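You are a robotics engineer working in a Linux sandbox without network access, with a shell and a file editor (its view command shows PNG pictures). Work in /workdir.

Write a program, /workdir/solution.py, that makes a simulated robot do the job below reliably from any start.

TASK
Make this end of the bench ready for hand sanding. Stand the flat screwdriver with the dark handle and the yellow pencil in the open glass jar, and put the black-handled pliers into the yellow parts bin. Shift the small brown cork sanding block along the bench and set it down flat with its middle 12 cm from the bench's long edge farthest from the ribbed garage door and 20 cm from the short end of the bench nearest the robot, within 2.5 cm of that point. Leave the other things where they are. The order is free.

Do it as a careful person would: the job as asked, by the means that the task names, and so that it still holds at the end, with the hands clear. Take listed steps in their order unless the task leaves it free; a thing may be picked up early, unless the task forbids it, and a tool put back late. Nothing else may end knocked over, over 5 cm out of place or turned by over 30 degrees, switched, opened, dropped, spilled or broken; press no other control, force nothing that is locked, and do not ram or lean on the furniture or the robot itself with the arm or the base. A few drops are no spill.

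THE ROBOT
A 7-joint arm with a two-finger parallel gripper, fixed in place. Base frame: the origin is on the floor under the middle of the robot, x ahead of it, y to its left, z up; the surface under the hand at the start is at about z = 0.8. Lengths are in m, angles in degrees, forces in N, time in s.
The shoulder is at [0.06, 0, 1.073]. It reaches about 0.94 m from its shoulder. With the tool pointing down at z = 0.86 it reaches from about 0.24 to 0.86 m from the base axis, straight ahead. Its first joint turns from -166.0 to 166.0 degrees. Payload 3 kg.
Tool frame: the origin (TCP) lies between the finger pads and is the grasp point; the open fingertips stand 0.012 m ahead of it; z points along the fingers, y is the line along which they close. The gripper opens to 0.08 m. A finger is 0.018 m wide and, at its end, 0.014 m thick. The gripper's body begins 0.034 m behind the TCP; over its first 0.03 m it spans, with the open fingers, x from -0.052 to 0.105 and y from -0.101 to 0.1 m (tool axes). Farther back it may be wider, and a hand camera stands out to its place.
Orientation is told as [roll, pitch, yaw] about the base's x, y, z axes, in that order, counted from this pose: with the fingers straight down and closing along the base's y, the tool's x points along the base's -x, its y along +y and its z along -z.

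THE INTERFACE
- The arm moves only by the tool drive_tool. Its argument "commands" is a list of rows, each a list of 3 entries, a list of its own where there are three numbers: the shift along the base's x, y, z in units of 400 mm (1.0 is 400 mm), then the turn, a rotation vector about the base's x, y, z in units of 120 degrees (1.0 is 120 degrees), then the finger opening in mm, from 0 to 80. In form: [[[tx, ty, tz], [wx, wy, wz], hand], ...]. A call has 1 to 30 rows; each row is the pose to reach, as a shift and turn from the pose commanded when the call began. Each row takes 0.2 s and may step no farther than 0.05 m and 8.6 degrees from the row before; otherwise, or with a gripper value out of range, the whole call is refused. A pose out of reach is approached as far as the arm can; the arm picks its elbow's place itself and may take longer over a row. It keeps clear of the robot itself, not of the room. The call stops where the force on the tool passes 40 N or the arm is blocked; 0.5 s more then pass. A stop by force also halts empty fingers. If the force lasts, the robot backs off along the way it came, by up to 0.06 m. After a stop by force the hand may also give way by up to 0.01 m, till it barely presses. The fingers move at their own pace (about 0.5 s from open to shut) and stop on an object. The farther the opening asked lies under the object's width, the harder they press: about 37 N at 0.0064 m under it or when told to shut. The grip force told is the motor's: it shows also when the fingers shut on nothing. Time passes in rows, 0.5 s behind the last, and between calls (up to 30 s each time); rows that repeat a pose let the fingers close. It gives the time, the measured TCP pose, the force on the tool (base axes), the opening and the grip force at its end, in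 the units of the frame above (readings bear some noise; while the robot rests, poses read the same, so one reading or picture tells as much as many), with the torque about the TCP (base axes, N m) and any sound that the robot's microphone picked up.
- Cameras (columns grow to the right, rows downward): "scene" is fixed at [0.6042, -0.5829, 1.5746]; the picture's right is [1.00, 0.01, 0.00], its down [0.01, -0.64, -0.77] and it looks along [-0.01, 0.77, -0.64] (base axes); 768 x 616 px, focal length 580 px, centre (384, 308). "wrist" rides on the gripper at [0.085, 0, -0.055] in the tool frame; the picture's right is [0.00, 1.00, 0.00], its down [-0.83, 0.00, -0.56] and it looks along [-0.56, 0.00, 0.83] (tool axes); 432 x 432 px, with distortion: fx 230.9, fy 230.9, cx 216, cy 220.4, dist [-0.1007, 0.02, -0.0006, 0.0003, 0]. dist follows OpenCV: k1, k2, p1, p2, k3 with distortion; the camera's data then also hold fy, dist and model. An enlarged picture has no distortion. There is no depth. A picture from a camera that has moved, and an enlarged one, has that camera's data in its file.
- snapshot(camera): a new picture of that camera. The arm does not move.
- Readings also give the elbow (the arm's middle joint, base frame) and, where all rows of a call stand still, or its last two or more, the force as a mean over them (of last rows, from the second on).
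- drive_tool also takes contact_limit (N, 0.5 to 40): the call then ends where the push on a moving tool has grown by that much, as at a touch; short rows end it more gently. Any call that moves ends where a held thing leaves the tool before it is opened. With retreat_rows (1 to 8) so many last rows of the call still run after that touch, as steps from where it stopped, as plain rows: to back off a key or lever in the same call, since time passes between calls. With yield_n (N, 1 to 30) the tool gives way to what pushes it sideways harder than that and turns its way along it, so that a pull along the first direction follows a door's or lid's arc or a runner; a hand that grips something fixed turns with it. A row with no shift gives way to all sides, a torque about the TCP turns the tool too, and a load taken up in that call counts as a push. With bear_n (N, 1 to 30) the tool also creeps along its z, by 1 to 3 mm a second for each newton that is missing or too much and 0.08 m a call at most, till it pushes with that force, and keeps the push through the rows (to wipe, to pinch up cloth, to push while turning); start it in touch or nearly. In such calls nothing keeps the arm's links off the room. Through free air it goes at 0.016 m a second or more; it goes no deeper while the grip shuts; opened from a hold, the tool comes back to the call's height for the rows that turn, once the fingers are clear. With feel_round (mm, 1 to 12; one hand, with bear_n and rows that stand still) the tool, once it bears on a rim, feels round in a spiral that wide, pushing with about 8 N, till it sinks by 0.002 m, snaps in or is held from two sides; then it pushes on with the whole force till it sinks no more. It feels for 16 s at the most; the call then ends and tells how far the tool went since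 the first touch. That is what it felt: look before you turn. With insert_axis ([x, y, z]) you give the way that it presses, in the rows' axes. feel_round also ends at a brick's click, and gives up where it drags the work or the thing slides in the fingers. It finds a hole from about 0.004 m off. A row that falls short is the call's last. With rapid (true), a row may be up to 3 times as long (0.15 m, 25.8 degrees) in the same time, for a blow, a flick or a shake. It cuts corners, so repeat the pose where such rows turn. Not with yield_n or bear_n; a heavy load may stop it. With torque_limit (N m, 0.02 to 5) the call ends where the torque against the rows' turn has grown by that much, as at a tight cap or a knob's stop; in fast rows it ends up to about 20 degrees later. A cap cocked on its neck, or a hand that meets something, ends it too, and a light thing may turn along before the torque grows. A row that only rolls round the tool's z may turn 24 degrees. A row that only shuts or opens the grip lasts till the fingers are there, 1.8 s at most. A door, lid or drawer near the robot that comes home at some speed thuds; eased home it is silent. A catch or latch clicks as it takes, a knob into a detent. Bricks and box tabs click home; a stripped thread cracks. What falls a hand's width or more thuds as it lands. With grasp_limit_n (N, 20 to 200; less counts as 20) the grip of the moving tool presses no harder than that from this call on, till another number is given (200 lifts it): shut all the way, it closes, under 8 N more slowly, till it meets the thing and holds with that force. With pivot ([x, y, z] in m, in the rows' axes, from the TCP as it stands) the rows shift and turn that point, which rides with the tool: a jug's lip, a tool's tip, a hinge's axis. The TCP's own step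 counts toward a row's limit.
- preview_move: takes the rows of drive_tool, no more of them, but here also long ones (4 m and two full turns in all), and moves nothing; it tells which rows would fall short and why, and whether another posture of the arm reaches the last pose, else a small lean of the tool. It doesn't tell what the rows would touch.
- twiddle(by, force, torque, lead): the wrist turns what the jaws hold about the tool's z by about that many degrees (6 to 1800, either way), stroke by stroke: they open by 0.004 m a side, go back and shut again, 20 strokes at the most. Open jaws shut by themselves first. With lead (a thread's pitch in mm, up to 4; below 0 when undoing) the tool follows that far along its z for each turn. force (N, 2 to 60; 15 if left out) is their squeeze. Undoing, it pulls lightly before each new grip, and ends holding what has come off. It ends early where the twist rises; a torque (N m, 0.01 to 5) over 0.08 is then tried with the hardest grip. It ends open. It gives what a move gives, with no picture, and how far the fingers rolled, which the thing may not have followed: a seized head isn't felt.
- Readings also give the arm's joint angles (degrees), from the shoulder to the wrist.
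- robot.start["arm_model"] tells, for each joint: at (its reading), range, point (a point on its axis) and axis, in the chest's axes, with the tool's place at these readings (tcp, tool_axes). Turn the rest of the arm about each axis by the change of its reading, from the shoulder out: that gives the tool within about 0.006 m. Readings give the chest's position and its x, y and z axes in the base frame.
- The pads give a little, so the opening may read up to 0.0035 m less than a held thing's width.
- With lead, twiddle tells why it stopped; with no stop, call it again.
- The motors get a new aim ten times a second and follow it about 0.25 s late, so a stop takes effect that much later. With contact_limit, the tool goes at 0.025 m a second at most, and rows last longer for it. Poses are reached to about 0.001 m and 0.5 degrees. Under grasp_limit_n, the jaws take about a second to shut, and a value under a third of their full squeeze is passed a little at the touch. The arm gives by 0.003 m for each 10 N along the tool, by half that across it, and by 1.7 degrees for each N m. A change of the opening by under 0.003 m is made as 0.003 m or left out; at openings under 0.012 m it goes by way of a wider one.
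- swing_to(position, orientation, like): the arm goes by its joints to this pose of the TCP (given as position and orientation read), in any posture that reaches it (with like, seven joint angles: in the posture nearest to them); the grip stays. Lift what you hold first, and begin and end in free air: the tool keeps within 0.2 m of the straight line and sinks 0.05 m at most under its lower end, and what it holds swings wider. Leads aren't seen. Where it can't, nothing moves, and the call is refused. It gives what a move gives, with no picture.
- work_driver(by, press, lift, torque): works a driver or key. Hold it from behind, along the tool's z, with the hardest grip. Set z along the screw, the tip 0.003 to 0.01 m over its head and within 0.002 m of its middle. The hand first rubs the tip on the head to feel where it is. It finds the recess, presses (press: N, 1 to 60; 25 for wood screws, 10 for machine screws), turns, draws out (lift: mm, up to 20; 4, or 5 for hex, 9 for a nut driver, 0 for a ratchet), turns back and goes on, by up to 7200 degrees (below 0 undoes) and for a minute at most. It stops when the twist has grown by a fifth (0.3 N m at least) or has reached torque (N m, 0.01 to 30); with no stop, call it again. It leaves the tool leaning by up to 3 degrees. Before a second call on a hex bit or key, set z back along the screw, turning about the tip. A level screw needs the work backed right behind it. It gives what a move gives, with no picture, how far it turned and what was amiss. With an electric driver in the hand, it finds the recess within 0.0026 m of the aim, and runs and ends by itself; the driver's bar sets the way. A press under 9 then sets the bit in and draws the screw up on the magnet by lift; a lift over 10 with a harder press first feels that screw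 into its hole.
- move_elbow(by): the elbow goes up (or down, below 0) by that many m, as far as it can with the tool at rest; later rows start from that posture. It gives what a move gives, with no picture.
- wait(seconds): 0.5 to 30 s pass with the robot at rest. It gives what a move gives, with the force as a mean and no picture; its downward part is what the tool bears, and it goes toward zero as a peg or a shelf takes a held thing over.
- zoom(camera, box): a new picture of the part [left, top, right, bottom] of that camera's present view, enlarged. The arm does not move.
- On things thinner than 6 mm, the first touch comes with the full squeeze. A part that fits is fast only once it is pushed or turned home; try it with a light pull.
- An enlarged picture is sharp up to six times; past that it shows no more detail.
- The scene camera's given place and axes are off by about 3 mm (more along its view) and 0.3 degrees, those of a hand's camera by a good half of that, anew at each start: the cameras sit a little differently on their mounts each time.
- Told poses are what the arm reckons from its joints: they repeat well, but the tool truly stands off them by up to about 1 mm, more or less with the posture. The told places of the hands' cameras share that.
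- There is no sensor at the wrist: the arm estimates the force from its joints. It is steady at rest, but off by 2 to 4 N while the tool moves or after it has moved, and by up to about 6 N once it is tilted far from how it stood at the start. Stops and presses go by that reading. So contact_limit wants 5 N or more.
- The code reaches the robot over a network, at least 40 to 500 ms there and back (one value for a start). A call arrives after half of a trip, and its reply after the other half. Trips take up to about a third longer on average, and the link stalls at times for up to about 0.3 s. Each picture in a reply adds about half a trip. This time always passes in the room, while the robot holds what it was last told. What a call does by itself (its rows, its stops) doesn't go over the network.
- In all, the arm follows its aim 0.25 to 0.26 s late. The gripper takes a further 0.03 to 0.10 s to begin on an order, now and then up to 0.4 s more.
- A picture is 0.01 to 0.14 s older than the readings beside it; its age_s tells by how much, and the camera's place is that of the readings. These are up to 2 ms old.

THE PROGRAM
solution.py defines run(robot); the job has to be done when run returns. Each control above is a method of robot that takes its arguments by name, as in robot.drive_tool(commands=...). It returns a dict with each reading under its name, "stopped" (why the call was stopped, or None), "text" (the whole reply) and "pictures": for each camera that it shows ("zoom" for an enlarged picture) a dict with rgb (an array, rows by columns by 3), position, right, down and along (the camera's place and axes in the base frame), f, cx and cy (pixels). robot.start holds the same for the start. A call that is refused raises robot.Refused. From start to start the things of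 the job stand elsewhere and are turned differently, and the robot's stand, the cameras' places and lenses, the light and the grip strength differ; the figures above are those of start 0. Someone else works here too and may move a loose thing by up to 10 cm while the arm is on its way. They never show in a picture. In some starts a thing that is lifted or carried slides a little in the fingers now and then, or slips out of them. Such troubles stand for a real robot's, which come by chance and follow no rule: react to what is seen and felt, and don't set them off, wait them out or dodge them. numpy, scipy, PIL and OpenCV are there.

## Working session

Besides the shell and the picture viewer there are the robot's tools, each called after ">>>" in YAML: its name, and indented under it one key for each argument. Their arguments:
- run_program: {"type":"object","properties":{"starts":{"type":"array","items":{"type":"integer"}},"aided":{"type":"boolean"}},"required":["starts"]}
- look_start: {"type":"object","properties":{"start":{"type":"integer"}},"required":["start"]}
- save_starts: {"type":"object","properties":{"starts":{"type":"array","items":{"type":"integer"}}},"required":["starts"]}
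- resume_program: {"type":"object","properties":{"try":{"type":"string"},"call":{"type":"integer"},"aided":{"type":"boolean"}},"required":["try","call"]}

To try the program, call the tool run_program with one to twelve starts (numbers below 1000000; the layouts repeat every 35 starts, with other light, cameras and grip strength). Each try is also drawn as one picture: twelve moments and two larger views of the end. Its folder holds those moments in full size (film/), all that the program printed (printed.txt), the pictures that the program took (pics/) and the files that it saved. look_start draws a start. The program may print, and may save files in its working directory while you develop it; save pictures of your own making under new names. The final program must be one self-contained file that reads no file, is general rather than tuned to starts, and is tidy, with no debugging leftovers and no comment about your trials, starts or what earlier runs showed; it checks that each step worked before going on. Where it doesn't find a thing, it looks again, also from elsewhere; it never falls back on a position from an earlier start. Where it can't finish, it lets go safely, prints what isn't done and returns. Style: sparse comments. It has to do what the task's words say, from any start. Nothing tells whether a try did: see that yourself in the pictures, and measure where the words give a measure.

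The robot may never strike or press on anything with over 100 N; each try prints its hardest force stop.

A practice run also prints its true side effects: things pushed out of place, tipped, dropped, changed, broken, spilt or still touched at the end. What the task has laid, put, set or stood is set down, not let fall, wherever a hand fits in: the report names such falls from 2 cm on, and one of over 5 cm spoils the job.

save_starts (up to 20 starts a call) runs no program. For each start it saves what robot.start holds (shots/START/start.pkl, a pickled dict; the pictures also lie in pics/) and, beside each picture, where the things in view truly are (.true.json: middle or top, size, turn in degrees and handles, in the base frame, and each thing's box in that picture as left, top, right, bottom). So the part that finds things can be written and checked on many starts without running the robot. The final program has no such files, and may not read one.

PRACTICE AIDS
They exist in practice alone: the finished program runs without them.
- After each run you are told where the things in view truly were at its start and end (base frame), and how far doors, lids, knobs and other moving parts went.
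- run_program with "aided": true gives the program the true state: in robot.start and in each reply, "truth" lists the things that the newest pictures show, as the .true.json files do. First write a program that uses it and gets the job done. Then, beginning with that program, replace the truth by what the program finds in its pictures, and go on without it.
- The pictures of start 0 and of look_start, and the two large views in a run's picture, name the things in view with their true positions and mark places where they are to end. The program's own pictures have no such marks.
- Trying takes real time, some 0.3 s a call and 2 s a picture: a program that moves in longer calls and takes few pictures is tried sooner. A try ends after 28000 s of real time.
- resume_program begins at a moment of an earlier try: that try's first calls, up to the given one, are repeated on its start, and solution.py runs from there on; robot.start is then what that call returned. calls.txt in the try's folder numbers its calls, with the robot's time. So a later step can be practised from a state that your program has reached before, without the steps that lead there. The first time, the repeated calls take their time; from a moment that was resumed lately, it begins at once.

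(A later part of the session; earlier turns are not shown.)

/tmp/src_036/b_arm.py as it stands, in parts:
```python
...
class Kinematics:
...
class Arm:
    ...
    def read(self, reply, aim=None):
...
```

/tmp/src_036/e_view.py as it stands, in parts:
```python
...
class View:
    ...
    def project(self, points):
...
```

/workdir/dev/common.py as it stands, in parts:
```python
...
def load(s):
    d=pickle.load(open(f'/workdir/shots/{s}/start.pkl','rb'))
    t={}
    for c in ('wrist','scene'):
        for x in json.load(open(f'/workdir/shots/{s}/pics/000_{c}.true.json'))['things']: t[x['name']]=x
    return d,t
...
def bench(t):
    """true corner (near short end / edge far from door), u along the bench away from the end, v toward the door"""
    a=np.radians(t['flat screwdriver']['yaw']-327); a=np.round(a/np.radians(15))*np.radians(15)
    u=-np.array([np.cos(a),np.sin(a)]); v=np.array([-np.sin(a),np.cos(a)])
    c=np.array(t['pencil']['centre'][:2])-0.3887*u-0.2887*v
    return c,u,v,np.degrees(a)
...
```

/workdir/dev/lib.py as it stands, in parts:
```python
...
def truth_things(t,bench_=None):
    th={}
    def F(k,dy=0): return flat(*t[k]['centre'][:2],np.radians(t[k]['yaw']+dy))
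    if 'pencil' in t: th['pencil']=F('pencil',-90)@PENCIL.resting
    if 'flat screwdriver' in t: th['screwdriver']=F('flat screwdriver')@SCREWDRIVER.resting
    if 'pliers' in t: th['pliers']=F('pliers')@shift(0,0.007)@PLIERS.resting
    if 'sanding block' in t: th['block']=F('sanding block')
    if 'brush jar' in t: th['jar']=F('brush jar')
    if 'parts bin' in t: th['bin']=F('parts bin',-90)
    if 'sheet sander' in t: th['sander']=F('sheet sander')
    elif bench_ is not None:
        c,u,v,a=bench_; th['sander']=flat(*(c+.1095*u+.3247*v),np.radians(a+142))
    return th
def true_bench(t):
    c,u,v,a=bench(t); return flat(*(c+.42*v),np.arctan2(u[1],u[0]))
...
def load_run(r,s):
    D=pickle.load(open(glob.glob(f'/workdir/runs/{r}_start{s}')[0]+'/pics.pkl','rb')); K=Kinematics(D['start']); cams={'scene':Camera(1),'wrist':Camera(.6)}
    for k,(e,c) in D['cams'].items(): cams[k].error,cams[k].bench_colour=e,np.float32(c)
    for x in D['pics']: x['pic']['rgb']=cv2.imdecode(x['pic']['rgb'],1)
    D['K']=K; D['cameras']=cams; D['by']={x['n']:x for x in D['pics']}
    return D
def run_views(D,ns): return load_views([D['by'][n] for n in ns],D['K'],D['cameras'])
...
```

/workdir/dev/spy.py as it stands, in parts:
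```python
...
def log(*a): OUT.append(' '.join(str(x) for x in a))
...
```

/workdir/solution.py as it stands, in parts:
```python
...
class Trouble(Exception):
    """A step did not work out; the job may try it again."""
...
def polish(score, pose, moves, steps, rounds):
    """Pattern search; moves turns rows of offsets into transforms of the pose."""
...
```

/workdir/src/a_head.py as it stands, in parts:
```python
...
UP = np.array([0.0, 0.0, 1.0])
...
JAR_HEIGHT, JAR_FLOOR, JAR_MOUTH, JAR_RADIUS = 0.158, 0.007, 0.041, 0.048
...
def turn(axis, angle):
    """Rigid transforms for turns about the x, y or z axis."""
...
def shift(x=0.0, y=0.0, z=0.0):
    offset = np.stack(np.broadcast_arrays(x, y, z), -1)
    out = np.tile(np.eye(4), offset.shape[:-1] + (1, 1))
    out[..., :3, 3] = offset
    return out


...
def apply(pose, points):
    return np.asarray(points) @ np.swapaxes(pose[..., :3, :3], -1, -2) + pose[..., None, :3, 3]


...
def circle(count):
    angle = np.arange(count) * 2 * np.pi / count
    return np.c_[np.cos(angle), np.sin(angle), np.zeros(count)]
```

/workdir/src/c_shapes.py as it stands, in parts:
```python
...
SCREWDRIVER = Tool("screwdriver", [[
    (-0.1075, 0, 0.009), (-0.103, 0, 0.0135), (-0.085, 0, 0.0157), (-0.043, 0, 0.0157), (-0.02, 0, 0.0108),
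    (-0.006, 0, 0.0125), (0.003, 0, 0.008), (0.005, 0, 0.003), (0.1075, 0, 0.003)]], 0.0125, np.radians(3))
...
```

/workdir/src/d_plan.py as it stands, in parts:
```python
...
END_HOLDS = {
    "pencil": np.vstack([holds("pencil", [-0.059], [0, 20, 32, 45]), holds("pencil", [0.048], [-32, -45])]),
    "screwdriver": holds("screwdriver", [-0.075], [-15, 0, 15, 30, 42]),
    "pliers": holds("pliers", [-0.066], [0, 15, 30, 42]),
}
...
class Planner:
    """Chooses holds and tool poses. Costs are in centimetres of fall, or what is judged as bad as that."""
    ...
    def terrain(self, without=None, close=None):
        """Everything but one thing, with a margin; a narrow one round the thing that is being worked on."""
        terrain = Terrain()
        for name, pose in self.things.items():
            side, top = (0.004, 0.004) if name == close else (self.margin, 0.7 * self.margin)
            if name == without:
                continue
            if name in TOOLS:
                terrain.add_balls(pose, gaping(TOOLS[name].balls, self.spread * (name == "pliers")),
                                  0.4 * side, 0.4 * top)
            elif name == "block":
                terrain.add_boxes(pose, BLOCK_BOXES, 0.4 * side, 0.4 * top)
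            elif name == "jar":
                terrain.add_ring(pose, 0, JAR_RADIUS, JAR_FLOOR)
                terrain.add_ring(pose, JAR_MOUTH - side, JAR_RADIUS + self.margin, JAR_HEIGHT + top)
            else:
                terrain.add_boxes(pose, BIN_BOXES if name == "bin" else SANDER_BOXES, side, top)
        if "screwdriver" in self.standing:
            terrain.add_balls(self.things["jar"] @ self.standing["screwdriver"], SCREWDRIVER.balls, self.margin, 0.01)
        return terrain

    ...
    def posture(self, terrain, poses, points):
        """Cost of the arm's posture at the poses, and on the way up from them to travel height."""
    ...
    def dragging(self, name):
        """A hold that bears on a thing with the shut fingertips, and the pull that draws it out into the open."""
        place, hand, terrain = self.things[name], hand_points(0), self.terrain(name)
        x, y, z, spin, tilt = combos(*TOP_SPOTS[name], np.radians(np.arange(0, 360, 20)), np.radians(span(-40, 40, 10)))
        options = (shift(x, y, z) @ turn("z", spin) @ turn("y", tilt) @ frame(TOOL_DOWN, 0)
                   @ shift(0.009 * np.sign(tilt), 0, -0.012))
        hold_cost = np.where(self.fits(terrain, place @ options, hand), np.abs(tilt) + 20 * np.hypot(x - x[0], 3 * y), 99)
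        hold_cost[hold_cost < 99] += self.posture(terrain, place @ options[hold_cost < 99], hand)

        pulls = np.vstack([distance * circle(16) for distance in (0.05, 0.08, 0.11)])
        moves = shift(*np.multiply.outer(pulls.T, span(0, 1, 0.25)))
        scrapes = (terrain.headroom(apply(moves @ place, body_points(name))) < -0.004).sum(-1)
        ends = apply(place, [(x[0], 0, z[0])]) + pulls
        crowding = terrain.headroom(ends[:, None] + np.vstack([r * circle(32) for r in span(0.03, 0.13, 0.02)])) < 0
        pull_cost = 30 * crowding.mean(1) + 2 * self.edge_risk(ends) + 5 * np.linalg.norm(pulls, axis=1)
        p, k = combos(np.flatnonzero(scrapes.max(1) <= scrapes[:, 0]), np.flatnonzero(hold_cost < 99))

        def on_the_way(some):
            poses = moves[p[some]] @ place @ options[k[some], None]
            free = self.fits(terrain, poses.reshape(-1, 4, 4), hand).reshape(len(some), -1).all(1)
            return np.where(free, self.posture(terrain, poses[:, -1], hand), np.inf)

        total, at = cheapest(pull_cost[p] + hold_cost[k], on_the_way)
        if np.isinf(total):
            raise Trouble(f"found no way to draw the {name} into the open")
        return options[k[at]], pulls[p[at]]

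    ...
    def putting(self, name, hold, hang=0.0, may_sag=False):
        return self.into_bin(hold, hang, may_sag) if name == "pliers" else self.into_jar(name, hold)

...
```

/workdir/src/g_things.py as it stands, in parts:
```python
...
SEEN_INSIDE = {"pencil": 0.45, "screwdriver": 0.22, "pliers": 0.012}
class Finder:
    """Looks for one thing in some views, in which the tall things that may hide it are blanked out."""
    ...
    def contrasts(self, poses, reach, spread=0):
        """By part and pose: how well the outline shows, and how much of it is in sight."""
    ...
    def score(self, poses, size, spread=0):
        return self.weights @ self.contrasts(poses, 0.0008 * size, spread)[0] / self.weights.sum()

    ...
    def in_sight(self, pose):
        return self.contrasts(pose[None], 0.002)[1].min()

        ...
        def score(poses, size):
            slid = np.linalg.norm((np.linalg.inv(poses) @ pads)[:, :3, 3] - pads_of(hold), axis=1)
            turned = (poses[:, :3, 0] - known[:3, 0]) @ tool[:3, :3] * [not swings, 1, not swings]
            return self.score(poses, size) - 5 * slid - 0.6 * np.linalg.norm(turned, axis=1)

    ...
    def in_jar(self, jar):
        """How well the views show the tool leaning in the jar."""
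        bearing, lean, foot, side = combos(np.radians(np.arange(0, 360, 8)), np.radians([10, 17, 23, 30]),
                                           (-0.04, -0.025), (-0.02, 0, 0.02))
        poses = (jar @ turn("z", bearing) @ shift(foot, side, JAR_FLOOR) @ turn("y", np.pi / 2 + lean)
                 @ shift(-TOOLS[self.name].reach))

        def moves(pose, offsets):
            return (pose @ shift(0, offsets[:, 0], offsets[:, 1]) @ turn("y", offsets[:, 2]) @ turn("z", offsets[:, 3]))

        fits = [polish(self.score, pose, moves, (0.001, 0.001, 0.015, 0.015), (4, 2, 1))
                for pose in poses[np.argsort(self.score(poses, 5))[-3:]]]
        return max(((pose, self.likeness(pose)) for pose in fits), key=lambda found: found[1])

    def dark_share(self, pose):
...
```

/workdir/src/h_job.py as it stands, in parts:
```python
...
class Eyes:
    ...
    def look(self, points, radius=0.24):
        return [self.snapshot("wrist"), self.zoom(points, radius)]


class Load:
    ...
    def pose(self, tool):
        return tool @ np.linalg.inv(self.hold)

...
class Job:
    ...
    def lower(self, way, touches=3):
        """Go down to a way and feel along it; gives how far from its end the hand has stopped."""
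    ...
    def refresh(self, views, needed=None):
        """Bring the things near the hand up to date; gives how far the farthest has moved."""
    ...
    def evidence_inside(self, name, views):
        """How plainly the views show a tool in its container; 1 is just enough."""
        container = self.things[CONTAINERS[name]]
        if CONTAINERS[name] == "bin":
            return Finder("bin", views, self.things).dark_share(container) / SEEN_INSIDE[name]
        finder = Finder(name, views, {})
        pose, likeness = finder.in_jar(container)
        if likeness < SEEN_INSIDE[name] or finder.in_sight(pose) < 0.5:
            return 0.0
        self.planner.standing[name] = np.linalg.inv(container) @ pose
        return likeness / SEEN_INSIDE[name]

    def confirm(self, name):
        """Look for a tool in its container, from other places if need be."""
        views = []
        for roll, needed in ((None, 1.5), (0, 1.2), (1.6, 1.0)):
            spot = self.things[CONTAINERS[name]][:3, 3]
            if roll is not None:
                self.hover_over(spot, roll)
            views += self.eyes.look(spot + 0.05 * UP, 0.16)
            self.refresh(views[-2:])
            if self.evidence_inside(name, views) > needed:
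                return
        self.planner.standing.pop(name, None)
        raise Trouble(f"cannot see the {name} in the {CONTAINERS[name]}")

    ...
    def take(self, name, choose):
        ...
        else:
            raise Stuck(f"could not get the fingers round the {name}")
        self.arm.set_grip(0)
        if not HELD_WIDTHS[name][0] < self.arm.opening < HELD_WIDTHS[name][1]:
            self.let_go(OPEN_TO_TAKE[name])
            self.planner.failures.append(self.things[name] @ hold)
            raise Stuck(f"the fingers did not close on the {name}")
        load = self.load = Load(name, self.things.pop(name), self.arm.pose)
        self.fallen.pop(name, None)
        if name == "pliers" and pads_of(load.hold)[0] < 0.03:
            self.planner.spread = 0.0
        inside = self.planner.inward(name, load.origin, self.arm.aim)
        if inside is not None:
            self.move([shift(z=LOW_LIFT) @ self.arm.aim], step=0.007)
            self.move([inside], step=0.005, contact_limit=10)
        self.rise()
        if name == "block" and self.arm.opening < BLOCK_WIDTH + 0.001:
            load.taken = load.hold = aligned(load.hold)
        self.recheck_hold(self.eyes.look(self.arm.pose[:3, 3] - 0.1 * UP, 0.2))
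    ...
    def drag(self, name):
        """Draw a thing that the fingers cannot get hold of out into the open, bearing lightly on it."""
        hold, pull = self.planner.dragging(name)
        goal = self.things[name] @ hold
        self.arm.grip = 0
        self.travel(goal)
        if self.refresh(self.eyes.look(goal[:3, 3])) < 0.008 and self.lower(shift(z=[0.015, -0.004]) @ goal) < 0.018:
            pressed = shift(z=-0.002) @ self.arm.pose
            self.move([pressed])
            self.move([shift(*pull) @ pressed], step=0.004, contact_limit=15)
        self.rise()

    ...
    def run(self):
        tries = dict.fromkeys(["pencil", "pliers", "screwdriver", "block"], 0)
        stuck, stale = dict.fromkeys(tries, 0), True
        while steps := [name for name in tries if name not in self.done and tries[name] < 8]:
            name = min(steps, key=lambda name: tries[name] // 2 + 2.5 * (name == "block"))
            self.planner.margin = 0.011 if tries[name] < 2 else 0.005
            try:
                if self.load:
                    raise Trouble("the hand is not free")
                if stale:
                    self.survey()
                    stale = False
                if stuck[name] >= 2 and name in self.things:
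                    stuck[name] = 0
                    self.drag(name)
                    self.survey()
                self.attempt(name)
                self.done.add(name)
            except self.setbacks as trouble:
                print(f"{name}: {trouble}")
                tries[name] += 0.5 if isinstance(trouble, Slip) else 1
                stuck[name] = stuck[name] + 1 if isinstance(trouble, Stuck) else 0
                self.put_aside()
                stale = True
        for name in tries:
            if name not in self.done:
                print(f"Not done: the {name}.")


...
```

```bash
cd /workdir/dev && cat > t_after.py <<'E'
from lib import *
import sys
for s in eval(sys.argv[1]):
    d,t=load(s); K=Kinematics(d); pl=Planner(K); pl.things.update(truth_things(t,bench(t))); pl.bench=true_bench(t)
    if 'jar' not in pl.things: continue
    o=f'{s:2d} free '+str(np.round([pl.putting('pencil',h)[0] for h in END_HOLDS['pencil']],1))
    for bearing in (0,90,180,270):
        pl.standing['screwdriver']=turn('z',np.radians(bearing))@shift(-0.04,0,JAR_FLOOR)@turn('y',np.pi/2+np.radians(23))@shift(-SCREWDRIVER.reach)
        o+=' | '+str(np.round(min(pl.putting('pencil',h)[0] for h in END_HOLDS['pencil']),1))
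    print(o,flush=True)
E
timeout 550 python t_after.py "range(0,35,3)"
```

```text
 0 free [7.6 6.5 4.9 4.  3.6 2.7 2.1 1.4 4.2 5.2 2.9 3.6] | inf | inf | inf | inf
 3 free [7.5 6.4 4.9 4.  3.5 2.6 2.1 1.4 4.2 5.1 2.9 3.6] | inf | inf | inf | inf
 6 free [8.4 inf 5.7 5.7 4.6 4.2 4.1 4.  5.8 6.2 5.7 5.8] | inf | inf | inf | inf
 9 free [7.6 6.5 4.9 4.  3.6 2.7 2.1 1.4 4.2 5.2 2.9 3.6] | inf | inf | inf | inf
12 free [7.8 6.7 5.1 4.2 3.8 3.  2.9 2.3 4.4 5.3 3.7 4.6] | inf | inf | inf | inf
15 free [7.8 6.6 5.1 4.1 3.6 2.8 2.7 1.8 4.2 5.2 3.4 4.2] | inf | inf | inf | inf
18 free [7.5 6.4 4.9 3.9 3.5 2.6 2.1 1.4 4.1 5.1 2.9 3.6] | inf | inf | inf | inf
21 free [7.6 6.5 4.9 4.  3.6 2.7 2.1 1.4 4.2 5.2 2.9 3.6] | inf | inf | inf | inf
24 free [7.6 6.4 4.9 4.  3.6 2.7 2.1 1.4 4.2 5.2 2.9 3.6] | inf | inf | inf | inf
27 free [7.8 6.6 5.  4.1 3.7 3.  2.9 2.3 4.5 5.2 3.8 4.5] | inf | inf | inf | inf
30 free [7.6 6.4 4.9 4.  3.6 2.7 2.1 1.4 4.2 5.2 2.9 3.6] | inf | inf | inf | inf
33 free [inf inf 6.2 6.  5.1 4.6 4.5 4.5 6.1 6.5 6.2 6.2] | inf | inf | inf | inf
```

```bash
cd /workdir/dev && cat t_in.py; grep -n "confirm\|in jar\|evidence\|PRINT" ../runs/042_start135/log.txt | tail -50 | cut -c1-150
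```

```text
from lib import *
import time,sys
for s in eval(sys.argv[1]):
    d,t=load(s); K=Kinematics(d); pl=Planner(K); pl.things.update(truth_things(t,bench(t))); pl.bench=true_bench(t); o=f'{s:2d} '
    goal=apply(pl.bench,[(.2,.3,0)])[0]
    for name in ('pencil','pliers','screwdriver','block'):
        if name not in pl.things: continue
        try:
            h,places=pl.for_block(goal) if name=='block' else pl.for_tool(name,goal,True)
            org=pl.things.pop(name); tool=org@h; t0=time.time()
            p=pl.inward(name,org,tool); dt=time.time()-t0
            e=lambda off:'%.0f,%.0f'%tuple(100*pl.from_edge(np.array([org[:3,3],tool[:3,3]])+off))
            if min(pl.from_edge(np.array([org[:3,3],tool[:3,3]])))<.12 or p is not None:
                o+=f"| {name[:3]}{'S' if places is not None and name!='block' else ''} {e(0)} -> "+('none' if p is None else e(p[:3,3]-tool[:3,3])+f' by {np.linalg.norm((p-tool)[:2,3])*100:.0f}')+(f' {dt:.1f}s' if dt>.8 else '')
            if places is not None and name!='block':
                h0=aligned(h); w=pl.laying(name,h0,0,*places); o+=f' [{name[:3]} lay at {100*pl.from_edge((w[-2]@np.linalg.inv(h0))[None,:3,3])[0]:.0f}]'
        except Trouble as e: o+=f'| {name} FAIL'; pl.things.pop(name,0)
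    print(o,flush=True)
385:== confirm screwdriver cpu 316
386:   see screwdriver in jar [ 0.75  -0.183  0.908] 23 err [12.  5.] [0.37]
387:   evidence 0.00
389:   see screwdriver in jar [ 0.721 -0.186  0.913] 85 err [-17.   2.] [0.38]
390:   evidence 0.00
392:   see screwdriver in jar [ 0.721 -0.186  0.913] 85 err [-17.   2.] [0.43]
393:   evidence 0.00
394:PRINT screwdriver: cannot see the screwdriver in the jar
407:== confirm screwdriver cpu 326
408:   see screwdriver in jar [ 0.733 -0.195  0.912] -172 err [-5. -7.] [0.19]
409:   evidence 0.00
412:   see screwdriver in jar [ 0.736 -0.197  0.911] -12 err [-2. -9.] [0.19]
413:   evidence 0.00
415:   see screwdriver in jar [ 0.738 -0.198  0.912] -4 err [ -0. -10.] [0.18]
416:   evidence 0.00
417:PRINT screwdriver: cannot see the screwdriver in the jar
448:PRINT block: the block slipped out of the fingers
488:== confirm screwdriver cpu 347
489:   see screwdriver in jar [ 0.733 -0.195  0.912] -172 err [-5. -7.] [0.19]
490:   evidence 0.00
492:   see screwdriver in jar [ 0.736 -0.197  0.911] -12 err [-2. -9.] [0.19]
493:   evidence 0.00
495:   see screwdriver in jar [ 0.738 -0.198  0.912] -4 err [ -0. -10.] [0.18]
496:   evidence 0.00
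497:PRINT screwdriver: cannot see the screwdriver in the jar
509:== confirm screwdriver cpu 356
510:   see screwdriver in jar [ 0.733 -0.196  0.912] -172 err [-5. -8.] [0.18]
511:   evidence 0.00
513:   see screwdriver in jar [ 0.736 -0.197  0.911] -12 err [-2. -9.] [0.18]
514:   evidence 0.00
516:   see screwdriver in jar [ 0.738 -0.198  0.912] -4 err [ -0. -10.] [0.18]
517:   evidence 0.00
518:PRINT screwdriver: cannot see the screwdriver in the jar
531:== confirm screwdriver cpu 365
532:   see screwdriver in jar [ 0.735 -0.196  0.911] -12 err [-3. -8.] [0.18]
533:   evidence 0.00
535:   see screwdriver in jar [ 0.735 -0.196  0.911] -12 err [-3. -8.] [0.19]
536:   evidence 0.00
538:   see screwdriver in jar [ 0.735 -0.196  0.911] -12 err [-3. -8.] [0.19]
539:   evidence 0.00
540:PRINT screwdriver: cannot see the screwdriver in the jar
552:== confirm screwdriver cpu 374
553:   see screwdriver in jar [ 0.733 -0.195  0.912] -172 err [-5. -7.] [0.18]
554:   evidence 0.00
556:   see screwdriver in jar [ 0.743 -0.195  0.912] 9 err [ 5. -7.] [0.38]
557:   evidence 0.00
559:   see screwdriver in jar [ 0.742 -0.194  0.912] 11 err [ 4. -6.] [0.4]
560:   evidence 0.00
561:PRINT screwdriver: cannot see the screwdriver in the jar
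563:PRINT Not done: the screwdriver.
```

```bash
cd /workdir/dev && grep -n "^[0-9]* \|confirm" ../runs/042_start135/log.txt | sed -n '/confirm screwdriver/,+3p' | head -20 | cut -c1-100; python - <<'E'
from lib import *
D=load_run('042',135)
print([ (x['n'],x['cam']) for x in D['pics']][-110:])
E
```

```text
322:== confirm screwdriver cpu 231
323:   see screwdriver in jar [ 0.733 -0.195  0.912] -172 err [-5. -7.] [0.19]
324:   evidence 0.00
325:317 drive 881.3 [0.75, -0.153, 1.151] q [0, 37, -20, 54, 7, 95, -21] F 0.3 op 0.0459   
345:== confirm screwdriver cpu 257
346:   see screwdriver in jar [ 0.744 -0.196  0.913] 7 err [ 6. -8.] [0.46]
347:   evidence 0.00
348:337 drive 940.5 [0.75, -0.153, 1.15] q [0, 37, -19, 54, 6, 95, -21] F -0.5 op 0.0459   
385:== confirm screwdriver cpu 316
386:   see screwdriver in jar [ 0.75  -0.183  0.908] 23 err [12.  5.] [0.37]
387:   evidence 0.00
388:371 drive 1054.3 [0.75, -0.153, 1.151] q [-7, 36, -7, 54, -1, 95, -18] F 1.0 op 0.0759   
407:== confirm screwdriver cpu 326
408:   see screwdriver in jar [ 0.733 -0.195  0.912] -172 err [-5. -7.] [0.19]
409:   evidence 0.00
410:392 drive 1111.9 [0.635, -0.042, 1.17] q [-4, 3, 3, 101, -8, 77, -51] F -1.1 op 0.0759   
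488:== confirm screwdriver cpu 347
489:   see screwdriver in jar [ 0.733 -0.195  0.912] -172 err [-5. -7.] [0.19]
490:   evidence 0.00
491:477 drive 1300.3 [0.75, -0.154, 1.152] q [-11, 35, 0, 55, -5, 94, -17] F 0.5 op 0.0799   
[(366, 'scene'), (367, 'wrist'), (368, 'scene'), (369, 'wrist'), (370, 'scene'), (372, 'wrist'), (373, 'scene'), (375, 'wrist'), (376, 'scene'), (379, 'wrist'), (380, 'scene'), (382, 'wrist'), (383, 'scene'), (385, 'wrist'), (386, 'scene'), (388, 'wrist'), (389, 'scene'), (390, 'wrist'), (391, 'scene'), (394, 'wrist'), (395, 'scene'), (397, 'wrist'), (398, 'scene'), (400, 'wrist'), (401, 'scene'), (403, 'wrist'), (404, 'scene'), (406, 'wrist'), (407, 'scene'), (409, 'wrist'), (410, 'scene'), (411, 'wrist'), (412, 'scene'), (415, 'wrist'), (416, 'scene'), (418, 'wrist'), (419, 'scene'), (422, 'wrist'), (423, 'scene'), (431, 'scene'), (435, 'wrist'), (436, 'scene'), (438, 'wrist'), (439, 'scene'), (441, 'wrist'), (442, 'scene'), (444, 'wrist'), (445, 'scene'), (446, 'wrist'), (447, 'scene'), (449, 'wrist'), (450, 'scene'), (452, 'wrist'), (453, 'scene'), (456, 'wrist'), (457, 'scene'), (461, 'wrist'), (462, 'scene'), (465, 'wrist'), (466, 'scene'), (473, 'wrist'), (474, 'scene'), (475, 'wrist'), (476, 'scene'), (478, 'wrist'), (479, 'scene'), (481, 'wrist'), (482, 'scene'), (484, 'wrist'), (485, 'scene'), (487, 'wrist'), (488, 'scene'), (490, 'wrist'), (491, 'scene'), (493, 'wrist'), (494, 'scene'), (495, 'wrist'), (496, 'scene'), (498, 'wrist'), (499, 'scene'), (501, 'wrist'), (502, 'scene'), (505, 'wrist'), (506, 'scene'), (508, 'wrist'), (509, 'scene'), (511, 'wrist'), (512, 'scene'), (514, 'wrist'), (515, 'scene'), (516, 'wrist'), (517, 'scene'), (519, 'wrist'), (520, 'scene'), (522, 'wrist'), (523, 'scene'), (525, 'wrist'), (526, 'scene'), (528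, 'wrist'), (529, 'scene'), (531, 'wrist'), (532, 'scene'), (534, 'wrist'), (535, 'scene'), (536, 'wrist'), (537, 'scene'), (539, 'wrist'), (540, 'scene'), (542, 'wrist'), (543, 'scene')]
```

```bash
cd /workdir/dev && python - <<'E'
from lib import *
D=load_run('042',135)
ns=[473,474,475,476,478,479,481,482]
V=run_views(D,[475,476,478,479,481,482])
jar=D['by'][476]['things']['jar']
f=Finder('screwdriver',V,{})
p,l=f.in_jar(jar); print(l,f.contrasts(p[None],0.002))
ims=[]
for v in V:
    c=v.project(jar[None,:3,3]+.11*UP)[0]; r=np.linalg.norm(v.project(jar[None,:3,3]+.11*UP+.16*v.pose[:3,0])[0]-c)
    if not np.isfinite(c).all(): continue
    k=300/2/r; M=np.array([[k,0,150-k*c[0]],[0,k,150-k*c[1]]])
    im=cv2.warpAffine((255*np.clip(v.rgb/220,0,1)**.7).astype(np.uint8),M,(300,300))
    for x in (v.project(apply(p,SCREWDRIVER.balls[::4,[0,1,1]]*[1,0,0]))-c)*k+150:
        if np.isfinite(x).all(): cv2.circle(im,(int(x[0]),int(x[1])),1,(0,255,255),-1)
    ims.append(im)
while len(ims)<6: ims.append(ims[0]*0)
cv2.imwrite('/workdir/v.png',np.vstack([np.hstack(ims[:3]),np.hstack(ims[3:])])[...,::-1])
E
```

```text
0.1824044043112919 (array([[0.72961762],
       [0.        ]]), array([[2.5854607],
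       [0.       ]]))
```

View /workdir/v.png

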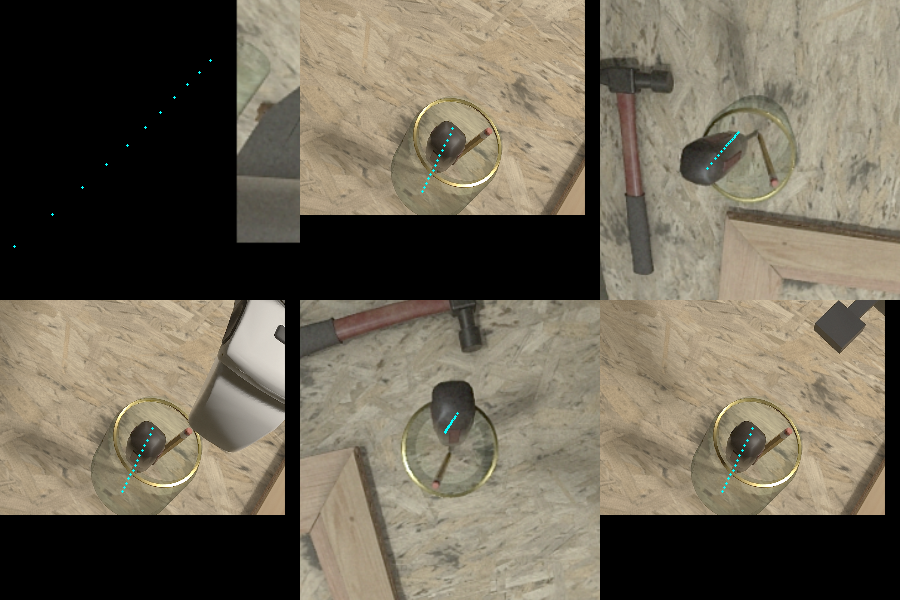

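```bash
cd /workdir/dev && cat > t_conf.py <<'E'
from lib import *
import re,sys
for d in sorted(sum([glob.glob(f'/workdir/runs/{r}_start*') for r in sys.argv[1:]],[])):
    r,s=d.split('/')[-1].split('_start')
    try: D=load_run(r,s); L=open(d+'/log.txt').read().split('\n')
    except Exception as e: continue
    n=0; o=f'{r}:{s} '; seen=set()
    for l in L:
        m=re.match(r'(\d+) ',l)
        if m: n=int(m[1])
        if l.startswith('== confirm') and l.split()[2]!='pliers':
            name=l.split()[2]
            if name in seen and s!='135': continue
            seen.add(name)
            ns=[k for k in D['by'] if k>n][:2]; V=run_views(D,ns); x=D['by'][ns[-1]]; jar=x['things']['jar']
            t=x['truth'].get('flat screwdriver'); inside=t and t['centre'][2]>.88
            f=Finder('screwdriver',V,{}); p,lk=f.in_jar(jar); c,a=f.contrasts(p[None],.002)
            o+=f"| {'IN ' if inside else 'out'} lk {lk:.2f} c {c[:,0].round(2)} a {a[:,0].round(1)} "
    print(o,flush=True)
E
(timeout 560 python t_conf.py 032 036 > /tmp/c1.txt &  timeout 560 python t_conf.py 034 042 > /tmp/c2.txt; wait); cat /tmp/c1.txt /tmp/c2.txt
```

```text
032:134 | out lk 0.04 c [0.01 0.14] a [1.5 2.4] | IN  lk 0.62 c [0.59 0.71] a [0.3 1.2] 
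032:135 | out lk 0.16 c [0.07 0.42] a [0.6 0.7] | IN  lk 0.35 c [0.61 0.26] a [1.3 0.2] | IN  lk 0.17 c [0.67 0.  ] a [0.8 0. ] 
032:137 | out lk 0.04 c [0.01 0.14] a [1.  0.6] | IN  lk 0.17 c [0.67 0.  ] a [1.3 0. ] 
036:140 | out lk 0.04 c [-0.    0.16] a [2.2 0.6] | IN  lk 0.54 c [0.68 0.5 ] a [1.  1.2] 
036:141 | out lk 0.05 c [0.12 0.03] a [1.3 1.2] | IN  lk 0.32 c [0.22 0.63] a [0.5 1.2] 
036:146 | out lk 0.06 c [0.02 0.2 ] a [1.2 0.2] | IN  lk 0.47 c [0.5  0.45] a [1.2 1.2] 
036:147 | out lk 0.07 c [0.06 0.1 ] a [0.9 1.2] | IN  lk 0.53 c [0.57 0.52] a [1.  1.2] 
036:150 | out lk 0.05 c [-0.04  0.32] a [0.7 2.4] | IN  lk 0.68 c [0.67 0.72] a [2.  1.2] 
036:155 | out lk 0.07 c [0.28 0.  ] a [0.1 0. ] 
034:145 | out lk 0.06 c [-0.01  0.25] a [2.1 2.4] | IN  lk 0.35 c [0.54 0.29] a [1.2 1.2] 
034:146 | out lk 0.08 c [0.12 0.06] a [0.6 2.1] | IN  lk 0.57 c [0.62 0.55] a [1.4 1.2] 
034:149 | out lk 0.10 c [0.36 0.01] a [0.7 1.2] | IN  lk 0.54 c [0.69 0.49] a [1.4 1.2] 
034:151 | out lk 0.08 c [0.06 0.14] a [1.2 1.9] | IN  lk 0.67 c [0.8  0.62] a [1.  1.2] 
034:153 | out lk 0.09 c [0.09 0.12] a [0.8 0.9] | IN  lk 0.42 c [0.66 0.34] a [1.2 1.2] 
034:154 | IN  lk 0.69 c [0.72 0.68] a [1.5 1.2] | IN  lk 0.57 c [0.55 0.62] a [1.8 2.3] 
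034:160 | out lk 0.10 c [0.03 0.33] a [1.8 2.4] | IN  lk 0.66 c [0.79 0.62] a [1.4 1.2] 
034:163 | out lk 0.16 c [-0.    0.66] a [0.8 1. ] | IN  lk 0.57 c [0.57 0.57] a [1.  1.2] 
034:169 | out lk 0.05 c [0.05 0.06] a [1.1 2.1] | IN  lk 0.61 c [0.59 0.66] a [0.9 1.2] 
034:170 | out lk 0.17 c [0.07 0.46] a [0.7 0.9] | IN  lk 0.16 c [0.64 0.  ] a [0.9 0. ] 
034:172 | out lk 0.12 c [0.13 0.11] a [1.4 1.2] | IN  lk 0.38 c [0.34 0.52] a [0.5 1.2] 
034:174 | out lk 0.08 c [0.03 0.23] a [1.2 2.4] | IN  lk 0.60 c [0.72 0.55] a [1.9 1.2] 
042:102 | out lk 0.04 c [0.15 0.01] a [1.1 2.4] | IN  lk 0.57 c [0.8  0.49] a [2.  1.2] 
042:134 | out lk 0.04 c [0.01 0.14] a [1.5 2.4] | IN  lk 0.61 c [0.56 0.78] a [1.1 1.2] 
042:135 | out lk 0.12 c [0.09 0.2 ] a [1.5 0.3] | IN  lk 0.19 c [0.78 0.  ] a [0.8 0. ] | IN  lk 0.47 c [0.64 0.41] a [0.9 0.4] | IN  lk 0.17 c [0.62 0.02] a [0.5 0.2] | IN  lk 0.18 c [0.73 0.  ] a [0.8 0. ] | IN  lk 0.00 c [0.   0.01] a [0.  0.1] | IN  lk 0.18 c [0.73 0.  ] a [0.8 0. ] | IN  lk 0.19 c [0.76 0.  ] a [0.8 0. ] | IN  lk 0.18 c [0.71 0.  ] a [0.9 0. ] 
042:137 | out lk 0.04 c [0.14 0.  ] a [0.1 0. ] | IN  lk 0.59 c [0.79 0.52] a [1.4 1.2] 
042:141 | out lk 0.05 c [0.03 0.08] a [1.4 2.4] | IN  lk 0.40 c [0.37 0.48] a [0.9 1.2] 
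042:146 | out lk 0.13 c [0.12 0.15] a [1.2 0.4] | IN  lk 0.49 c [0.66 0.43] a [0.9 1.2] 
042:147 | out lk 0.06 c [0.04 0.11] a [1.7 0.2] | IN  lk 0.60 c [0.69 0.58] a [1.  1.2] 
042:170 | out lk 0.13 c [0.04 0.39] a [0.6 1.2] | IN  lk 0.18 c [0.71 0.  ] a [0.8 0. ] Traceback (most recent call last):
  File "/workdir/dev/t_conf.py", line 15, in <module>
    ns=[k for k in D['by'] if k>n][:2]; V=run_views(D,ns); x=D['by'][ns[-1]]; jar=x['things']['jar']
                                                                                  ~~~~~~~~~~~^^^^^^^
KeyError: 'jar'
```

```bash
cd /workdir && cp -r src /tmp/src_046 && python - <<'E'
import re
def sub(f,a,b):
    s=open(f).read(); assert s.count(a)==1,(f,a,s.count(a)); open(f,'w').write(s.replace(a,b))
g='src/g_things.py'; h='src/h_job.py'; d='src/d_plan.py'
sub(g,'''        fits = [polish(self.score, pose, moves, (0.001, 0.001, 0.015, 0.015), (4, 2, 1))
                for pose in poses[np.argsort(self.score(poses, 5))[-3:]]]
        return max(((pose, self.likeness(pose)) for pose in fits), key=lambda found: found[1])
''','''        def plainness(pose):
            handle = self.contrasts(pose[None], 0.002)[0][0, 0]  # seen end on, it hides the shaft
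            return max(self.likeness(pose) * (self.in_sight(pose) > 0.5), handle - 0.25)

        fits = [polish(self.score, pose, moves, (0.001, 0.001, 0.015, 0.015), (4, 2, 1))
                for pose in poses[np.argsort(self.score(poses, 5))[-3:]]]
        return max(((pose, plainness(pose)) for pose in fits), key=lambda found: found[1])
''')
sub(g,'''        """How well the views show the tool leaning in the jar."""''','''        """The likeliest pose of the tool leaning in the jar, and how plainly the views show it."""''')
sub(h,'''        finder = Finder(name, views, {})
        pose, likeness = finder.in_jar(container)
        if likeness < SEEN_INSIDE[name] or finder.in_sight(pose) < 0.5:
            return 0.0
        self.planner.standing[name] = np.linalg.inv(container) @ pose
        return likeness / SEEN_INSIDE[name]
''','''        pose, plainness = Finder(name, views, {}).in_jar(container)
        if plainness > SEEN_INSIDE[name]:
            self.planner.standing[name] = np.linalg.inv(container) @ pose
        return plainness / SEEN_INSIDE[name]
''')
sub(h,'''        self.planner.standing.pop(name, None)
        raise Trouble(f"cannot see''','''        raise Trouble(f"cannot see''')
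sub(h,'''        self.fallen.pop(name, None)
        if name == "pliers" and pads''','''        self.fallen.pop(name, None)
        self.planner.standing.pop(name, None)
        if name == "pliers" and pads''')
sub(d,'''        if "screwdriver" in self.standing:
            terrain.add_balls''','''        if "screwdriver" in self.standing and without != "screwdriver":
            terrain.add_balls''')
sub(h,'''        if self.refresh(self.eyes.look(goal[:3, 3])) < 0.008 and self.lower(shift(z=[0.015, -0.004]) @ goal) < 0.018:''',
'''        if self.refresh(self.eyes.look(goal[:3, 3])) < 0.008 and self.lower(shift(z=[0.015, -0.004]) @ goal) < 0.036:''')
sub(h,"step=0.004, contact_limit=15)","step=0.004, contact_limit=20)")
sub(h,'''            name = min(steps, key=lambda name: tries[name] // 2 + 2.5 * (name == "block"))
''','''            if "pencil" in steps and "screwdriver" in steps:
                steps.remove("screwdriver")  # its handle would bar the way into the jar
            name = min(steps, key=lambda name: tries[name] // 2 + 2.5 * (name == "block"))
''')
sub(d,'''        hold_cost = np.where(self.fits(terrain, place @ options, hand), np.abs(tilt) + 20 * np.hypot(x - x[0], 3 * y), 99)
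        hold_cost[hold_cost < 99] += self.posture(terrain, place @ options[hold_cost < 99], hand)
''','''        usable = self.fits(terrain, place @ options, hand)
        hold_cost = np.where(usable, np.abs(tilt) + 20 * np.hypot(x - x[0], 3 * y), np.inf)
        hold_cost[usable] += self.posture(terrain, place @ options[usable], hand)
''')
sub(d,"np.flatnonzero(hold_cost < 99))","np.flatnonzero(np.isfinite(hold_cost)))")
E
./final.sh; python -m pyflakes solution.py; awk 'length>120{print FILENAME": "FNR": "length}' solution.py; cd dev; python sum.py 034_start154; timeout 300 python t_nudge.py "[6,29]" 1
```

```text
034_start154 SURVEY T:pen L (g0 l8) T:pen 
    ##55  op 0.0 pencil t90 inhand [-20.  -3. 102.] stopped in row 4: the held thing left the tool; the commanded pose is now the measured one 
    
    !!56 PRINT pencil: the pencil slipped out of the fingers
    ASIDE SURVEY T:pen 
    ##84  op 0.0 pencil t90 inhand [-44.   1. 109.] stopped in row 5: the held thing left the tool; the commanded pose is now the measured one 
    
    !!85 PRINT pencil: the pencil slipped out of the fingers
    ASIDE SURVEY T:pli P (g0 l8) <130 pliers 43> C 9.98 T:scr {149 [71 -0 22] 18 -> [73 -0 28] 19} P (g0 l1) C 0.69 T:pen {181 [34 0 52] 46 -> [27 0 58] 53} P (g0 l0) C 0.56 0.5 0.6 T:blo 
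    ##219  op 0.0 block t0 inhand [-17.  77. 180.] stopped in row 9: the held thing left the tool; the commanded pose is now the measured one 
    
    !!220 PRINT block: the block slipped out of the fingers
    ASIDE SURVEY T:blo L (g0 l8)  cpu 83 MB 280
 6 | pen ....| pli ....| scr ....| blo ....
29 | pen mN(51,-7,8,0s)+...| pli ....| scr ....| blo ....
[(('block', '.'), 8), (('pencil', '.'), 7), (('pencil', 'mN+'), 1), (('pliers', '.'), 8), (('screwdriver', '.'), 8)]
python3.13: No module named pyflakes
```

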